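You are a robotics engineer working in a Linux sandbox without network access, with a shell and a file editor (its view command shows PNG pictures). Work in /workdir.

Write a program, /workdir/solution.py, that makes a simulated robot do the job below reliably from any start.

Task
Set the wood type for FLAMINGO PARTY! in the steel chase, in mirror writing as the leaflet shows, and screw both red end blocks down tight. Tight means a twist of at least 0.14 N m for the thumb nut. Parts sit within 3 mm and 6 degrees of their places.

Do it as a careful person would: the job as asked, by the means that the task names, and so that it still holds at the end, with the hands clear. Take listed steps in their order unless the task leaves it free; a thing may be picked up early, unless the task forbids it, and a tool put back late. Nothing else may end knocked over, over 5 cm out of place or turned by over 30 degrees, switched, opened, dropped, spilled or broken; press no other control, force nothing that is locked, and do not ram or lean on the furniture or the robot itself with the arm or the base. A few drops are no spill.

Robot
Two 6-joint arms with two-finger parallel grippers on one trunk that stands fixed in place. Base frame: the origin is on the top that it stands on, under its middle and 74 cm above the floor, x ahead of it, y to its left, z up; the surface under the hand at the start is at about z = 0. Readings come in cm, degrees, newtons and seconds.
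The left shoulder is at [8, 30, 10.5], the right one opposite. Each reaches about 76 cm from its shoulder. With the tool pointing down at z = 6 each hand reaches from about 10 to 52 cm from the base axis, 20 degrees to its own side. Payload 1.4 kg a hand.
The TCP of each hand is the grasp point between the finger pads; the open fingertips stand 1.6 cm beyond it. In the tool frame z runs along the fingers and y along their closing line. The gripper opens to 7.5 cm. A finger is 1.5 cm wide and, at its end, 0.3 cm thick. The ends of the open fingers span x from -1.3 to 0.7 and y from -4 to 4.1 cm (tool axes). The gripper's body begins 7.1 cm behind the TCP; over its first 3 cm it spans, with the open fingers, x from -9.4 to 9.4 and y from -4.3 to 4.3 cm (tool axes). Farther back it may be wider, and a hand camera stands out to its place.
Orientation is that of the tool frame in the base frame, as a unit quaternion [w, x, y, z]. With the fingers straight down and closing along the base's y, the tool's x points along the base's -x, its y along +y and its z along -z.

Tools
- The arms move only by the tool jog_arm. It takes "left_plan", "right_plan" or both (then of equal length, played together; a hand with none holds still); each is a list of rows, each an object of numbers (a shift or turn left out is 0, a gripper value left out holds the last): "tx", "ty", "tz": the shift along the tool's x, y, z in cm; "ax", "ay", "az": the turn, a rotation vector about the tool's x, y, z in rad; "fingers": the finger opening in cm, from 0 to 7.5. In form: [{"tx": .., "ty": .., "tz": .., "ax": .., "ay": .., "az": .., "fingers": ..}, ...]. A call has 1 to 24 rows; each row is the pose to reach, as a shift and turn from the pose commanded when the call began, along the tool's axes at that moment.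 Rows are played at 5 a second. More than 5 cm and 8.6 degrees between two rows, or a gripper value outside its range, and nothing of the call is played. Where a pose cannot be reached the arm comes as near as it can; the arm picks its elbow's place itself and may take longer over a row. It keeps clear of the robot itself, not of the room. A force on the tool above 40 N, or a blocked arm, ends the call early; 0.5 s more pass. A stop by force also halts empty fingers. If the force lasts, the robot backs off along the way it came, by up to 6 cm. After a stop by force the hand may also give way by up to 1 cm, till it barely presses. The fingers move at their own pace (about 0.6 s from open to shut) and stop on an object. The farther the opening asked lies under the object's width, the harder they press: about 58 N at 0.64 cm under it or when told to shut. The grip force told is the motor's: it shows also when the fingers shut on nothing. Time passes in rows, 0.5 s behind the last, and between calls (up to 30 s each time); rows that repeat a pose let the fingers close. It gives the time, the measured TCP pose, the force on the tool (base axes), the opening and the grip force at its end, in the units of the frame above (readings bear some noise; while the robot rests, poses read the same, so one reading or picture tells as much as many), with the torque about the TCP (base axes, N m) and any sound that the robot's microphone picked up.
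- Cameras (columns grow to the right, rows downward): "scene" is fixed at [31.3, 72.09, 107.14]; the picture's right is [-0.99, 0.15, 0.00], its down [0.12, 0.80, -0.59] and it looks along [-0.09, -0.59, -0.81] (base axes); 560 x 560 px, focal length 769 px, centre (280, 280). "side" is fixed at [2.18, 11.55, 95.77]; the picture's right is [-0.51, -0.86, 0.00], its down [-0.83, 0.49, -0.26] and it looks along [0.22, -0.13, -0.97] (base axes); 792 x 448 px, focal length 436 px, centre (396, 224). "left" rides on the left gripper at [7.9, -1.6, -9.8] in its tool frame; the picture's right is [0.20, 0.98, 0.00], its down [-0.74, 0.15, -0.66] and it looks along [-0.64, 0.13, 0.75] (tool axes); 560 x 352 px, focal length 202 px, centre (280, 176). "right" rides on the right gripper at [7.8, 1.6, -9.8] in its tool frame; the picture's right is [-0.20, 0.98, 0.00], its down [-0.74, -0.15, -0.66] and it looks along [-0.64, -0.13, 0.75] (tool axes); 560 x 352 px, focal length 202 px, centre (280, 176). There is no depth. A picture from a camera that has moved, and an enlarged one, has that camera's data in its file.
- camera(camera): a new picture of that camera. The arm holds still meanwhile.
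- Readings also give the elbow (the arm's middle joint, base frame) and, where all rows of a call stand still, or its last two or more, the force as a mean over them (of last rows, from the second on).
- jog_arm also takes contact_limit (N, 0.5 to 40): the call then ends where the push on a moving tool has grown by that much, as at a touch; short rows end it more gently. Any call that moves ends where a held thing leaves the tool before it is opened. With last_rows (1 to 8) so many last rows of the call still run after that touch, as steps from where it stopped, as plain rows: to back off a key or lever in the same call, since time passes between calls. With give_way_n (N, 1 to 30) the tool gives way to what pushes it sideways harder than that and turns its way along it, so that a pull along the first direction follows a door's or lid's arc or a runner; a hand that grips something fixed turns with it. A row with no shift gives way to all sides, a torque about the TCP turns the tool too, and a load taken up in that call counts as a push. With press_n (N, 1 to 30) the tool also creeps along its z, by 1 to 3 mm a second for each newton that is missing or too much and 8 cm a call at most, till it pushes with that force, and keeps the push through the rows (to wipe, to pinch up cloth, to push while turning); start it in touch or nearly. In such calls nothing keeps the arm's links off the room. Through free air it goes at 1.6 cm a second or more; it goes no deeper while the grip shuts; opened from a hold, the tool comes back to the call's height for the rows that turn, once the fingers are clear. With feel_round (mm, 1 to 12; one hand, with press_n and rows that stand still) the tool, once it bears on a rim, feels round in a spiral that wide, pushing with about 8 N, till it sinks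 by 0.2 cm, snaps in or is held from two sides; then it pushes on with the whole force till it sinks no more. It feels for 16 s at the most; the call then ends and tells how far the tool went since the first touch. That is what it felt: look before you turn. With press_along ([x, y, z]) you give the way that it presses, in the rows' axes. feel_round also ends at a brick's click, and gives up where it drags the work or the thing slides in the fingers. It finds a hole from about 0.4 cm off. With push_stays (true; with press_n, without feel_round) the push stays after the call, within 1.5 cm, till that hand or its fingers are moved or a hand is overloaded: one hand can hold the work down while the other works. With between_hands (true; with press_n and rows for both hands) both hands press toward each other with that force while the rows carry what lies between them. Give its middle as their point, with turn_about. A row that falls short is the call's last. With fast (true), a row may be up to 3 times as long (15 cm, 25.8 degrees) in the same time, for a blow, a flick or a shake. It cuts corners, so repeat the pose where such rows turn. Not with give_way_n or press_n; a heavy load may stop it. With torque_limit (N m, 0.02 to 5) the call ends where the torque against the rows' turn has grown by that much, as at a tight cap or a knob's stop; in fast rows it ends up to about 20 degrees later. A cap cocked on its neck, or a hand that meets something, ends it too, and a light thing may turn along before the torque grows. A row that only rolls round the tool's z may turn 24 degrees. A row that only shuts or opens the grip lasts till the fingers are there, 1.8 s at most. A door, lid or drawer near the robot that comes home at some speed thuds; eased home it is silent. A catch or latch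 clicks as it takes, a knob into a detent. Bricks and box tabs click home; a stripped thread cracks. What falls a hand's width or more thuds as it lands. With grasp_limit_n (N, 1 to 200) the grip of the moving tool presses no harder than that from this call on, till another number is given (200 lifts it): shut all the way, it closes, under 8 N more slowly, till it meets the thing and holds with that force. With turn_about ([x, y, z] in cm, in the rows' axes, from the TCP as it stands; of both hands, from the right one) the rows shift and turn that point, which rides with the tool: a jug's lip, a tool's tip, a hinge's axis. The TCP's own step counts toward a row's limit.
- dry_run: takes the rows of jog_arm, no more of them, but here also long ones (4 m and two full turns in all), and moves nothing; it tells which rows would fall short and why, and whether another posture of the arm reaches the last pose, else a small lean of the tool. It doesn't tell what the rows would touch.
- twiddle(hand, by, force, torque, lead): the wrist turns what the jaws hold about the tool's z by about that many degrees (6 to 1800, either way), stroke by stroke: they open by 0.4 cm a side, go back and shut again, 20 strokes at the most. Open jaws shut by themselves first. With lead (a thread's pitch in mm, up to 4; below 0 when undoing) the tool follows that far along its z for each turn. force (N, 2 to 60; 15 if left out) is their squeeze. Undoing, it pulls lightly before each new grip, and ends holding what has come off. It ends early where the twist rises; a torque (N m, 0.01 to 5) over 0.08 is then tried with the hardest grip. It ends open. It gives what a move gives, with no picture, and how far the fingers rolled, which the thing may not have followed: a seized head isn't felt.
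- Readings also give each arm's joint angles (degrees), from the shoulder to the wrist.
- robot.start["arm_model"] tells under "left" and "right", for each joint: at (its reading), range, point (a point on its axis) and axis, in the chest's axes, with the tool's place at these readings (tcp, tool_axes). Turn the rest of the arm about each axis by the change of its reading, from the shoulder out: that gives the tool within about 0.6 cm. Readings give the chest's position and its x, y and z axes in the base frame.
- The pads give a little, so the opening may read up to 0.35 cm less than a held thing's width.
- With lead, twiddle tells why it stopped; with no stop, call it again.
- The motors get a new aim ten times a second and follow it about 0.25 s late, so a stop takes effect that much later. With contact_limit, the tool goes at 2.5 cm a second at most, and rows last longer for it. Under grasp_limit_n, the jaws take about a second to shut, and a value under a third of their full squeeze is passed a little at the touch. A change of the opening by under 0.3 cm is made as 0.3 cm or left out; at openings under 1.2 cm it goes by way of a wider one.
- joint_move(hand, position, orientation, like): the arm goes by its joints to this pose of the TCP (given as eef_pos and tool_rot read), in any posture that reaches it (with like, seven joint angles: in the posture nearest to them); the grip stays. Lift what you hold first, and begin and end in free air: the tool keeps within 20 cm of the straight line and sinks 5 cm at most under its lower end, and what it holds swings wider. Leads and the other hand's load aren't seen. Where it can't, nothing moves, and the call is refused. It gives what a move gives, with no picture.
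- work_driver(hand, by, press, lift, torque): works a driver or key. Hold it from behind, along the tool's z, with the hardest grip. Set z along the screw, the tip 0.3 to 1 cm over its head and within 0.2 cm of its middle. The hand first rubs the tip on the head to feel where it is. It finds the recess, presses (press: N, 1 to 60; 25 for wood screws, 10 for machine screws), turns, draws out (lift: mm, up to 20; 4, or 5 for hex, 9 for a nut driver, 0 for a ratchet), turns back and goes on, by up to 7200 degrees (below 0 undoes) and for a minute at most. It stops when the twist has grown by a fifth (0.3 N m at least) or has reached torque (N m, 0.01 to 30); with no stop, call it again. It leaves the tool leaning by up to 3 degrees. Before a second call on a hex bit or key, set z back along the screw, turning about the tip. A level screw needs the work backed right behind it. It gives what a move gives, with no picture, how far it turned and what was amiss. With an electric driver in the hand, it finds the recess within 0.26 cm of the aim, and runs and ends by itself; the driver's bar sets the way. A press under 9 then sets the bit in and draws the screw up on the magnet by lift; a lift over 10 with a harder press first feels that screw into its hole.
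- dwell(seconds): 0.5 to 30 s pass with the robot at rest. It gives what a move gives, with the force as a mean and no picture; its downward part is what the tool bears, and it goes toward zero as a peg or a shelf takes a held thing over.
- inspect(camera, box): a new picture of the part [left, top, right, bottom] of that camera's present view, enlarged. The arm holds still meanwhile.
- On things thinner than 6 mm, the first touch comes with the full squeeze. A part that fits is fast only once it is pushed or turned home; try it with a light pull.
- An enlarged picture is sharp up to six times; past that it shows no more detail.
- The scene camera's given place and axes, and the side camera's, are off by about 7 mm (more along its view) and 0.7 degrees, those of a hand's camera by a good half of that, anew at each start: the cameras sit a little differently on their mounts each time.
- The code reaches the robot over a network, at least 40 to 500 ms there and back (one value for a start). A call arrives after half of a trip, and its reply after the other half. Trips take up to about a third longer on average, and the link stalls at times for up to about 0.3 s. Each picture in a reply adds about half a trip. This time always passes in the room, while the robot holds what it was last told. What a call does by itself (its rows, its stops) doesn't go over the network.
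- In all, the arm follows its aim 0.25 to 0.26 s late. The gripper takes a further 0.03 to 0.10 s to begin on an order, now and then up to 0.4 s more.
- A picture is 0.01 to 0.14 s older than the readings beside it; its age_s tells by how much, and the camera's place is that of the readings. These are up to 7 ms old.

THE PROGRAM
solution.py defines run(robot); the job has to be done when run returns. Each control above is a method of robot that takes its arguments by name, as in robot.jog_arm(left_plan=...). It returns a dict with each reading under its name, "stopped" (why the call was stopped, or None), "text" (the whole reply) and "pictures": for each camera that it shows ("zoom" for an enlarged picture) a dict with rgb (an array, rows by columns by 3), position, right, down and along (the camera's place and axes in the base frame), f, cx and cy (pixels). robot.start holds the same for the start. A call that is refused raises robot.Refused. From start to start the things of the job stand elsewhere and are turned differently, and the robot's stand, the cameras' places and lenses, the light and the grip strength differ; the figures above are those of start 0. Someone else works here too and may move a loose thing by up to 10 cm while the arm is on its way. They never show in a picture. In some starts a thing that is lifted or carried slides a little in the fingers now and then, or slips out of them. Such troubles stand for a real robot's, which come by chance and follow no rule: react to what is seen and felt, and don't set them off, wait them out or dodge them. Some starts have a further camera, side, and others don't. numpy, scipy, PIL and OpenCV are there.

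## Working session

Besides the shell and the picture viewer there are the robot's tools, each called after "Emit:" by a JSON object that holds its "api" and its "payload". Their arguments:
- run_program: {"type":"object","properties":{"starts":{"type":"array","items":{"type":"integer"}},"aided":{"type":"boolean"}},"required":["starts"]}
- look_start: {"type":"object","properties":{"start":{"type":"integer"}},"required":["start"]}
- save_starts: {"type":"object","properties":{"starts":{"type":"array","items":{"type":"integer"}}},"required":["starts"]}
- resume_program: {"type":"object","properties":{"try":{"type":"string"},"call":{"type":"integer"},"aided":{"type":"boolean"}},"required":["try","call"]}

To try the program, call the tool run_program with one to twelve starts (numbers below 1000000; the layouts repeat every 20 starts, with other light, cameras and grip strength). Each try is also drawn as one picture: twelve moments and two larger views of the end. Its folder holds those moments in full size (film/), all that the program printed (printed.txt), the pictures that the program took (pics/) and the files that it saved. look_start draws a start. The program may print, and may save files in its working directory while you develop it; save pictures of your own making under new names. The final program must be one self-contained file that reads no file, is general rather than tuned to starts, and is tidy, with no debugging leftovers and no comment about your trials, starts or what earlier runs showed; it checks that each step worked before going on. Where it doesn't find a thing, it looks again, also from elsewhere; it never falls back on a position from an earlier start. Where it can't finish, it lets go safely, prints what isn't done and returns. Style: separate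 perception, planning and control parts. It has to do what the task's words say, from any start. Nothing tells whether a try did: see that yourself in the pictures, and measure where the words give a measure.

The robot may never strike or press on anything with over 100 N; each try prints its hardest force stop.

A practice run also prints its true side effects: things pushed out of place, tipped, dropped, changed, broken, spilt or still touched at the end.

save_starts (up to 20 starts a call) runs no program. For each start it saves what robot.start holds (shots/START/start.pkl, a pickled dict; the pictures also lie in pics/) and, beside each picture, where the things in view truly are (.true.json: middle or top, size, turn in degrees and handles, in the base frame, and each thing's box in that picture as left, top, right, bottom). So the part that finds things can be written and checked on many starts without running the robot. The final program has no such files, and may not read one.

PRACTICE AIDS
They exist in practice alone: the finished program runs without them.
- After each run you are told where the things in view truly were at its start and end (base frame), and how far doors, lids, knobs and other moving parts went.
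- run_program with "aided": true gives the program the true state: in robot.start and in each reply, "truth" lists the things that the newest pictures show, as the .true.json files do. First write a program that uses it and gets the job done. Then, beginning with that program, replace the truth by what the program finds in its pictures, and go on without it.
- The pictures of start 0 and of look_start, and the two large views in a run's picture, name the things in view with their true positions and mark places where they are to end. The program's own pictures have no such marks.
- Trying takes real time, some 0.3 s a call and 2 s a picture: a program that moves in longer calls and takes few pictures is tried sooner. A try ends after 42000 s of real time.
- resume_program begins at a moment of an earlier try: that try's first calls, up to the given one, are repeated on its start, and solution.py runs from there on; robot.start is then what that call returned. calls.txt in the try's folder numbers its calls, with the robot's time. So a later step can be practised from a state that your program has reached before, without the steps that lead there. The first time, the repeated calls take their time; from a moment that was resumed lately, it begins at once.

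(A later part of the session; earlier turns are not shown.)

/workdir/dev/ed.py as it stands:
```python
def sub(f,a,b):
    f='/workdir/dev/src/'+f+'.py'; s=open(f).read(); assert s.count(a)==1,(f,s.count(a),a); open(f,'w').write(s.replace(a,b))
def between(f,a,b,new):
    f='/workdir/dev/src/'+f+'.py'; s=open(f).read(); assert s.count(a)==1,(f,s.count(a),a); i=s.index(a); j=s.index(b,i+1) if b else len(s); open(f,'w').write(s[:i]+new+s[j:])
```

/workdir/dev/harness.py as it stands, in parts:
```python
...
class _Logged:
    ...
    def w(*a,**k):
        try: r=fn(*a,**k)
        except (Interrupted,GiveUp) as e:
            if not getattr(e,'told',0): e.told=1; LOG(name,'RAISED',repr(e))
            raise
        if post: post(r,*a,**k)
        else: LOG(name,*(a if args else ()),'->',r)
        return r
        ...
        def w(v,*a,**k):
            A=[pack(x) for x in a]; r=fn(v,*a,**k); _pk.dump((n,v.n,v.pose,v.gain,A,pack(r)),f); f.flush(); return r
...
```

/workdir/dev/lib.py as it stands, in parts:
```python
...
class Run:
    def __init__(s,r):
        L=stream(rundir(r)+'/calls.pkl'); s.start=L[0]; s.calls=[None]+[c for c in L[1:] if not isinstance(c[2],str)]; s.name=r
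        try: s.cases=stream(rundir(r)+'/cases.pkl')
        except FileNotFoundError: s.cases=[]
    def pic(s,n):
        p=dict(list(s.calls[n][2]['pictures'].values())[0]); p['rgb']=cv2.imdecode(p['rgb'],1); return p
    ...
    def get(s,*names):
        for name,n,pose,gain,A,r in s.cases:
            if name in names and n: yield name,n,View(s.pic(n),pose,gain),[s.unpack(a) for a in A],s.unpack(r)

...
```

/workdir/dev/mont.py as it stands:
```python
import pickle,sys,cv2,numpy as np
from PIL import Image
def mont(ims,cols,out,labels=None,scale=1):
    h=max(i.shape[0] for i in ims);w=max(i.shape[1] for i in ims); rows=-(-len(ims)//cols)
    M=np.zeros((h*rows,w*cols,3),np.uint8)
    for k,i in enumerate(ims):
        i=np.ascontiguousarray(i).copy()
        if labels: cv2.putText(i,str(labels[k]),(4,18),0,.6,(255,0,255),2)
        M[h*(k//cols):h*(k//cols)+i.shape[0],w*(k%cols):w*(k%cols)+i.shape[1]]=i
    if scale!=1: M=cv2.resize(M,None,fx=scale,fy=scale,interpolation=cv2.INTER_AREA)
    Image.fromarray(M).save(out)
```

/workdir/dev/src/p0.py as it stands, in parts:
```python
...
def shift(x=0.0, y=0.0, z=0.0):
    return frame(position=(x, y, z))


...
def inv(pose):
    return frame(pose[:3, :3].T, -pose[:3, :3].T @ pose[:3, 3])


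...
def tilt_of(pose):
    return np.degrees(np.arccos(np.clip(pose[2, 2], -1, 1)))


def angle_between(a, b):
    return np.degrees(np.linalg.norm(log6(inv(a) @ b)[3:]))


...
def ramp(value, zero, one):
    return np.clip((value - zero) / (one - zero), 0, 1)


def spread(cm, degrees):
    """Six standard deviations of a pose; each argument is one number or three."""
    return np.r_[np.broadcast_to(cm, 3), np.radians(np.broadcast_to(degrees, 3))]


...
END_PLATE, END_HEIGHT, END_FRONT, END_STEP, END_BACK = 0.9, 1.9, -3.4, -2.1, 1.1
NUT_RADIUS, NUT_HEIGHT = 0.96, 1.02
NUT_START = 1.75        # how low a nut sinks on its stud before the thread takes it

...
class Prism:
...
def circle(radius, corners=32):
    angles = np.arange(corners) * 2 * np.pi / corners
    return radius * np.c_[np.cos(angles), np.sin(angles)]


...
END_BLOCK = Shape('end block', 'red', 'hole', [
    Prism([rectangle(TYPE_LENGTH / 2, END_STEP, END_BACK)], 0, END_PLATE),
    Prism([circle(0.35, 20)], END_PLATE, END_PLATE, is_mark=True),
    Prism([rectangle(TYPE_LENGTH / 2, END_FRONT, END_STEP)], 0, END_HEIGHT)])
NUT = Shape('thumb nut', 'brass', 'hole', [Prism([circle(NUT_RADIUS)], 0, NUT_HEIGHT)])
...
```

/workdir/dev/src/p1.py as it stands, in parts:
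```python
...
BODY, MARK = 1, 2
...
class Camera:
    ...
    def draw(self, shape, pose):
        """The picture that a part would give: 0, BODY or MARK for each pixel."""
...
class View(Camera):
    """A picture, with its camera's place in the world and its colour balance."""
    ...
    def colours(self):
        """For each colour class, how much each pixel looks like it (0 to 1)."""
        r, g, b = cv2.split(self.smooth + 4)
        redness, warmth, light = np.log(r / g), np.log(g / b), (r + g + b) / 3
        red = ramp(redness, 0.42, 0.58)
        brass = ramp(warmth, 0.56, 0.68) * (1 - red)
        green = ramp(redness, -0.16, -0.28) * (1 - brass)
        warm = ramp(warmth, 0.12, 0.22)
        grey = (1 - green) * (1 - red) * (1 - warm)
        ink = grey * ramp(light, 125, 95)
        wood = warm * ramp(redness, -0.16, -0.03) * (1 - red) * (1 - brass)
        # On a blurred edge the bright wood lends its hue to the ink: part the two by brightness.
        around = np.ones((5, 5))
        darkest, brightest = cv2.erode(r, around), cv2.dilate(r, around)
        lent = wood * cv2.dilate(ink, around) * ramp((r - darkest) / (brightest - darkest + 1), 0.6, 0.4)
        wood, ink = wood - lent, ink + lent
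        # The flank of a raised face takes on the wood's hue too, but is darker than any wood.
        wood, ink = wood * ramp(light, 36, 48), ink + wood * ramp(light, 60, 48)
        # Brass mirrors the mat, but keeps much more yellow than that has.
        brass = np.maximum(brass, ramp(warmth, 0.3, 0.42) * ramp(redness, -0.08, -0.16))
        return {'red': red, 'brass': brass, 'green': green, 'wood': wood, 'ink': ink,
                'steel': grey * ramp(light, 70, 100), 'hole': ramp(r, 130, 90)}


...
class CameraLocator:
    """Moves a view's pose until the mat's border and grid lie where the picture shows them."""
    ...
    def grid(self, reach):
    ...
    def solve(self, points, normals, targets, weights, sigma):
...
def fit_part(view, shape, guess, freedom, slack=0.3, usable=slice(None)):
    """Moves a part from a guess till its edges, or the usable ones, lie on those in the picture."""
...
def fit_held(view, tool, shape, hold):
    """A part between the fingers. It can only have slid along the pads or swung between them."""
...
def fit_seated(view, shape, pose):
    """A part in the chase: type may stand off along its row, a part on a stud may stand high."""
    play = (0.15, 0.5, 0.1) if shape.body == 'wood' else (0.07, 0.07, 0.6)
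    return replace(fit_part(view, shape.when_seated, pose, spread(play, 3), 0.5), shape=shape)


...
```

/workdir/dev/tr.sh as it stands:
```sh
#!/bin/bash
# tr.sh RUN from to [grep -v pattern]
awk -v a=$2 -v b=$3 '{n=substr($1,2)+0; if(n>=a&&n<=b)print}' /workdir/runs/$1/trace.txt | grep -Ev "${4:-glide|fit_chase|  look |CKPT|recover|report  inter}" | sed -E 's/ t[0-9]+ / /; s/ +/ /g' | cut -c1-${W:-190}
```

View /tmp/m.png

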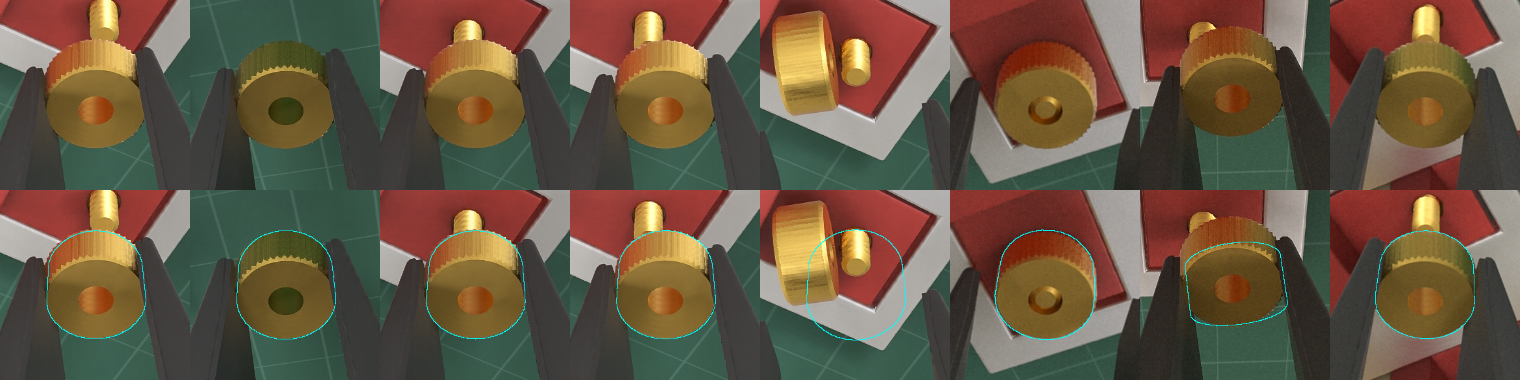

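```bash
cd /workdir/dev; cat > t28.py <<'E'
from lib import *
for rn in ('013_start18','013_start3','013_start1','007_start5','007_start2','012_start2'):
    R=Run(rn); E=[];N=[]
    for name,n,v,A,r in R.get('identify','fit_held','fit_seated','recognise'):
        if r.shape.body=='wood' or r.quality<0.3: continue
        d=v.draw(r.shape,r.pose); body=cv2.erode(np.uint8(d==BODY),np.ones((9,9)))>0
        rr,g,b=cv2.split(v.smooth+4); red=np.log(rr/g); w=np.log(g/b); m=body&(red>0.5)
        if m.sum()>100: (E if r.shape is END_BLOCK else N).append(np.percentile(w[m],(5,25,50,75,98)))
    print(rn,'end',len(E),np.min(E,0),np.max(E,0),'nut',len(N),*([np.min(N,0),np.median(N,0)] if N else []))
E
python t28.py
```

```text
013_start18 end 10 [0.05 0.06 0.07 0.1  0.17] [0.1  0.11 0.13 0.19 0.24] nut 3 [0.6  0.68 0.74 1.22 1.56] [0.62 0.69 0.81 1.28 1.63]
013_start3 end 8 [0.08 0.09 0.1  0.12 0.15] [0.09 0.1  0.11 0.15 0.21] nut 18 [0.56 0.66 0.7  0.78 1.19] [0.68 0.83 0.97 1.33 2.44]
013_start1 end 8 [0.07 0.09 0.1  0.12 0.18] [0.08 0.1  0.12 0.14 0.24] nut 15 [0.58 0.67 0.73 0.85 1.87] [0.71 0.84 1.   1.68 2.59]
007_start5 end 10 [0.06 0.09 0.1  0.13 0.19] [0.09 0.11 0.13 0.18 0.26] nut 1 [0.98 1.03 1.1  1.15 1.21] [0.98 1.03 1.1  1.15 1.21]
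007_start2 end 9 [0.06 0.07 0.09 0.11 0.16] [0.09 0.12 0.14 0.17 0.22] nut 0Traceback (most recent call last):
  File "/workdir/dev/t28.py", line 9, in <module>
    print(rn,'end',len(E),np.min(E,0),np.max(E,0),'nut',len(N),*([np.min(N,0),np.median(N,0)] if N else []))
                          ~~~~~~^^^^^
    return _wrapreduction(a, np.minimum, 'min', axis, None, out,
                          keepdims=keepdims, initial=initial, where=where)
    return ufunc.reduce(obj, axis, dtype, out, **passkwargs)
           ~~~~~~~~~~~~^^^^^^^^^^^^^^^^^^^^^^^^^^^^^^^^^^^^^
ValueError: zero-size array to reduction operation minimum which has no identity
```

```bash
cd /workdir/dev; python - <<'E'
from ed import *
sub('p1',"""        red = ramp(redness, 0.42, 0.58)
        brass = ramp(warmth, 0.56, 0.68) * (1 - red)
""","""        reddish = ramp(redness, 0.42, 0.58)
        brass = ramp(warmth + 0.2 * reddish, 0.56, 0.68)    # also where it mirrors an end block
        red = reddish * (1 - brass)
""")
E
cat > t29.py <<'E'
from lib import *
import lib
C={'held':[],'loose':[],'seat':[]}
for rn in ('013_start18','013_start3','013_start1','007_start5','007_start2','008_start2'):
    R=Run(rn); last=None
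    for name,n,v,A,r in R.get('identify','fit_held','fit_seated'):
        if r.shape is NUT:
            if name=='identify': C['loose'].append((v,r.pose))
            if name=='fit_held' and last=='identify': C['held'].append((v,A[0],A[2]))
            if name=='fit_seated' and r.quality>0.3: C['seat'].append((v,A[1]))
        last=name
print({k:len(x) for k,x in C.items()})
for Rr,H,c in [(0.96,1.02,0),(0.96,1.02,0.06),(0.95,1.0,0.0),(0.95,1.0,0.06),(0.94,1.0,0.08)]:
    NUT.__dict__.clear(); NUT.__init__('thumb nut','brass','hole',[Prism([circle(Rr)],c,H-c)]+[Prism([circle(Rr-c)],0,H)]*(c>0))
    h=[]
    for v,t,hold in C['held']:
        p=fit_held(v,t,NUT,hold); h.append([*((inv(t)@p.pose)[:3,3]-hold[:3,3]),p.quality,angle_between(p.pose,t@hold)])
    l=[]
    for v,pose in C['loose']:
        p=fit_part(v,NUT,pose,spread(1,0.3)); l.append([p.pose[2,3],p.quality])
    s=[]
    for v,pose in C['seat']:
        p=fit_seated(v,NUT,pose); s.append([p.pose[2,3],p.quality])
    print(Rr,H,c,'held',np.median(h,0),np.std(h,0),'loose',np.median(l,0),np.std(l,0),'seat',np.min(s,0),np.median(s,0))
print(np.array(h))
E
python t29.py
```

```text
{'held': 15, 'loose': 16, 'seat': 34}
0.96 1.02 0 held [-0.09  0.01  0.04  0.79  1.49] [0.07 0.04 0.02 0.05 0.61] loose [-0.22  0.95] [0.03 0.01] seat [1.14 0.71] [1.24 0.85]
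0.96 1.02 0.06 held [-0.08  0.02 -0.04  0.84  1.09] [0.08 0.03 0.02 0.04 0.69] loose [0.12 0.94] [0.03 0.01] seat [1.38 0.72] [1.46 0.85]
0.95 1.0 0.0 held [-0.08  0.03 -0.01  0.83  0.6 ] [0.08 0.04 0.02 0.04 0.38] loose [-0.04  0.95] [0.02 0.01] seat [1.25 0.73] [1.33 0.86]
0.95 1.0 0.06 held [-0.08  0.02 -0.08  0.86  1.62] [0.07 0.04 0.03 0.04 0.76] loose [0.32 0.94] [0.02 0.01] seat [1.49 0.75] [1.55 0.86]
0.94 1.0 0.08 held [-0.12  0.03 -0.05  0.89  1.  ] [0.07 0.05 0.02 0.04 0.86] loose [0.56 0.93] [0.03 0.01] seat [1.37 0.78] [1.5  0.89]
[[-0.2  -0.07 -0.02  0.84  2.49]
 [-0.12 -0.04 -0.09  0.84  1.3 ]
 [-0.11 -0.02 -0.05  0.83  1.02]
 [-0.25 -0.07 -0.02  0.89  1.  ]
 [-0.14 -0.07 -0.02  0.9   1.09]
 [-0.07  0.05 -0.05  0.84  0.63]
 [-0.14  0.05 -0.03  0.83  1.15]
 [-0.15  0.03 -0.08  0.88  0.79]
 [ 0.01 -0.06 -0.02  0.92  0.11]
 [-0.24  0.04 -0.06  0.93  0.66]
 [-0.02  0.08 -0.06  0.89  3.7 ]
 [-0.02  0.05 -0.06  0.9   0.71]
 [-0.07  0.02 -0.09  0.89  0.65]
 [-0.12  0.04 -0.05  0.82  1.32]
 [-0.12  0.05 -0.04  0.91  0.37]]
```

```bash
cd /workdir/dev; python - <<'E'
from ed import *
sub('p0',"NUT_RADIUS, NUT_HEIGHT = 0.96, 1.02","NUT_RADIUS, NUT_HEIGHT = 0.95, 1.0")
sub('p0',"NUT_START = 1.75 ","NUT_START = 1.83 ")
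E
for r in 013_start1 013_start3 013_start7 013_start18; do echo $r $(grep -c '  look ' ../runs/$r/trace.txt) V0: $(grep 'look .* V0' ../runs/$r/trace.txt | awk '{print $1,$4,$6,$7,$8}' | tr '\n' ' ') chaseNone: $(grep 'fit_chase -> None' ../runs/$r/trace.txt | awk '{print $1}' | tr '\n' ' '); done; W=420 ./tr.sh 013_start3 322 332 'xxx' | grep -v CKPT | tail -8;  cat > t30.py <<'E'
from lib import *
rows=[]
for rn in ('013_start18','013_start3','013_start1','013_start7'):
    R=Run(rn)
    for name,n,v,A,r in R.get('fit_seated'):
        if r.shape is NUT: continue
        p=fit_seated(v,*A); d=v.draw(p.shape.when_seated,p.pose)
        mq=(2*v.colours[p.shape.mark]-1)[d==MARK].mean() if (d==MARK).any() else 9
        rows.append((p.quality,mq,p.shape.name,rn[-2:],n,(inv(A[1])@p.pose)[:3,3],tilt_of(p.pose)))
rows.sort(key=lambda r:r[0])
for r in rows[:7]+rows[-2:]: print('%.2f %.2f'%r[:2],*r[2:6],'%.1f'%r[6])
print(len(rows),np.percentile([r[1] for r in rows],(0,10,50)),np.percentile([r[5] for r in rows],(0,10,50,90,100),axis=0).T)
E
python t30.py
```

```text
013_start1 104 V0: #281 left [4.07 -3.75 6.44 #341 left [-7.65 -7.85 5.99 #355 left [-7.50 -5.77 6.54 #365 left [-7.64 -5.77 6.40 chaseNone: #147 #488 #546 #656 #797
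013_start3 99 V0: chaseNone: #152 #200 #366 #375 #491 #639
013_start7 65 V0: #254 right [-18.76 -33.31 6.52 chaseNone: #23 #209 #291 #299 #380 #393
013_start18 144 V0: #1041 right [6.65 -39.63 12.09 #1044 right [-21.61 -38.56 11.90 chaseNone: #25 #33 #42 #63 #342 #357 #362 #434 #637 #906 #984 #1003 #1012 #1018 #1021 #1024 #1031 #1038
#328 glide RAISED Interrupted('the right arm was stopped: right hand out of reach, approached as far as the arm can')
#328 report interrupted the right arm was stopped: right hand out of reach, approached as far as the arm can -> None
#329 glide right [-14.05 -27.90 6.51 y44.3 t19.4] err [-0.34 -0.04 -0.31] [ 0.1 -0.2 -0. ] F [-0.7 0.1 -0.9] w 3.98
#329 recover -> None
#329 find A [-13.59 -27.49 1.14] -> None
#330 ! dry_run None {'right hand would fall short': "row 7 (row 7: the arm would meet the robot's body; short by 1.5 cm and 0.0 degrees; no clear posture reaches the last pose from here; it does with the tool turned by [-10.0, 11.0, -1.0] degrees about the base axes)"}
#331 ! dry_run None {'right hand would fall short': "row 7 (row 7: the arm would meet the robot's body; short by 3.2 cm and 0.0 degrees; another posture of the arm reaches the last pose)"}
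#332 choose_grasp A [-2.70 -4.63 0.42 y0.0 t0.0] -> (G(right c6.1 d0 o4.0 [-13.94 -27.82 2.84 y44.4 t10.0]) <A q0.87 [-13.57 -27.47 0.01 y134.4 t0.1]>)
0.42 0.94 I 18 430 [-0.02  0.07  0.01] 2.5
0.48 0.92 T t1 460 [0.   0.05 0.06] 1.1
0.49 9.00 end block 18 901 [-0.08 -0.05 -0.02] 0.4
0.53 9.00 end block 18 857 [-0.05 -0.1   0.08] 3.1
0.55 0.90 G t1 232 [-0.05 -0.19  0.12] 1.4
0.55 0.78 G 18 484 [-0.01 -0.21  0.11] 1.0
0.56 0.91 G t3 248 [-0.08 -0.13  0.12] 1.3
0.96 0.92 A 18 114 [-0.09  0.03  0.05] 1.8
0.97 0.92 Y 18 781 [-0.07  0.03  0.08] 1.4
58 [0.78 0.86 0.92] [[-0.13 -0.08 -0.04  0.04  0.1 ]
 [-0.21 -0.1   0.03  0.17  0.25]
 [-0.08 -0.03  0.06  0.13  0.19]]
```

```bash
cd /workdir/dev; cat > t31.py <<'E'
from lib import *
R=Run('013_start1'); ims=[]
for n in (355,365,373):
    p=R.pic(n); ims.append(p['rgb'])
cv2.imwrite('/tmp/m.png',np.hstack(ims)[...,::-1])
E
python t31.py
```

```text
(no output)
```

View /tmp/m.png

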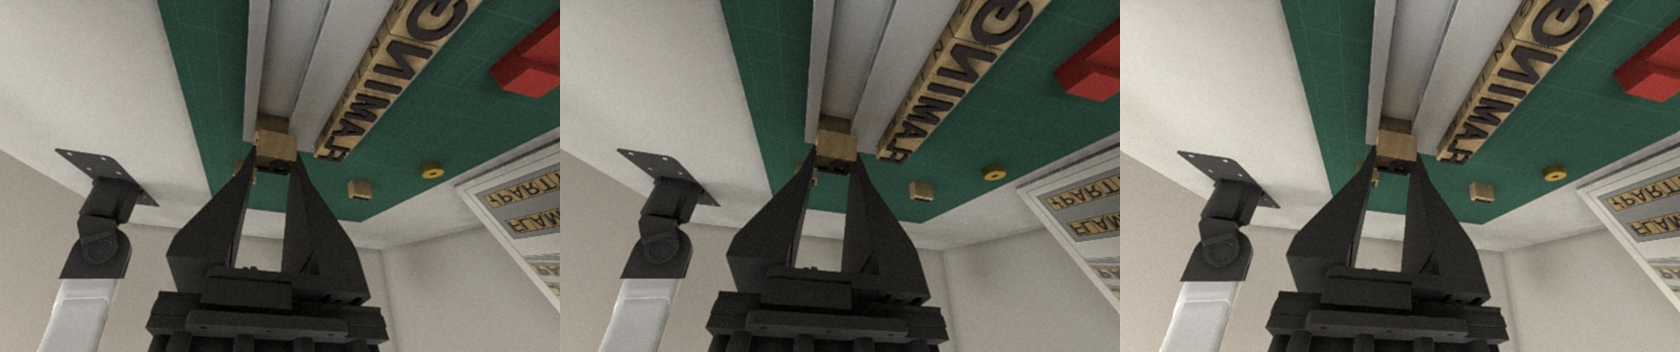

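```bash
cd /workdir/dev; cat > t31.py <<'E'
from lib import *
R=Run('013_start1')
for name,n,v,A,r in R.get('fit_held'):
    if n in (282,356,366,374,247):
        k=max(i for i in range(n) if i and R.calls[i][0]=='camera')
        for off in (0,0.5,1.0):
            w=View(R.pic(k),shift(0.3*off,off,0)@v.pose,v.gain); L=CameraLocator(w,np.diag(spread(0.12,0.3)**2))
            for reach in (4,3,2,1.5):
                p,nn,t,s,tried=L.grid(reach); m=L.solve(p,nn,t,s**2/4,0.14*reach**1.4)
            print(n,off,'fit',(np.abs(m)<0.5).sum(),'of',tried,'strength %.2f'%s.mean(),w.pose[:3,3]-v.pose[:3,3],end=' | ')
        print()
E
python t31.py
```

```text
247 0 fit 120 of 179 strength 1.50 [-0.01  0.01 -0.  ] | 247 0.5 fit 123 of 179 strength 1.50 [-0.    0.02 -0.01] | 247 1.0 fit 90 of 173 strength 1.19 [-0.01  1.03 -0.01] | 
282 0 fit 109 of 188 strength 1.51 [-0.02  0.07  0.07] | 282 0.5 fit 108 of 188 strength 1.52 [-0.02  0.08  0.06] | 282 1.0 fit 91 of 191 strength 1.21 [-0.01  0.99  0.07] | 
356 0 fit 110 of 198 strength 1.32 [0.03 0.02 0.01] | 356 0.5 fit 104 of 198 strength 1.32 [ 0.04  0.1  -0.02] | 356 1.0 fit 104 of 198 strength 1.13 [ 0.05  1.03 -0.02] | 
366 0 fit 105 of 196 strength 1.34 [-0.    0.04  0.01] | 366 0.5 fit 105 of 199 strength 1.35 [ 0.01  0.07 -0.01] | 366 1.0 fit 91 of 196 strength 1.07 [ 0.04  1.03 -0.  ] | 
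374 0 fit 121 of 192 strength 1.33 [-0.01 -0.02  0.02] | 374 0.5 fit 117 of 193 strength 1.33 [-0.    0.05 -0.02] | 374 1.0 fit 100 of 195 strength 1.16 [-0.01  0.98  0.  ] | 
```

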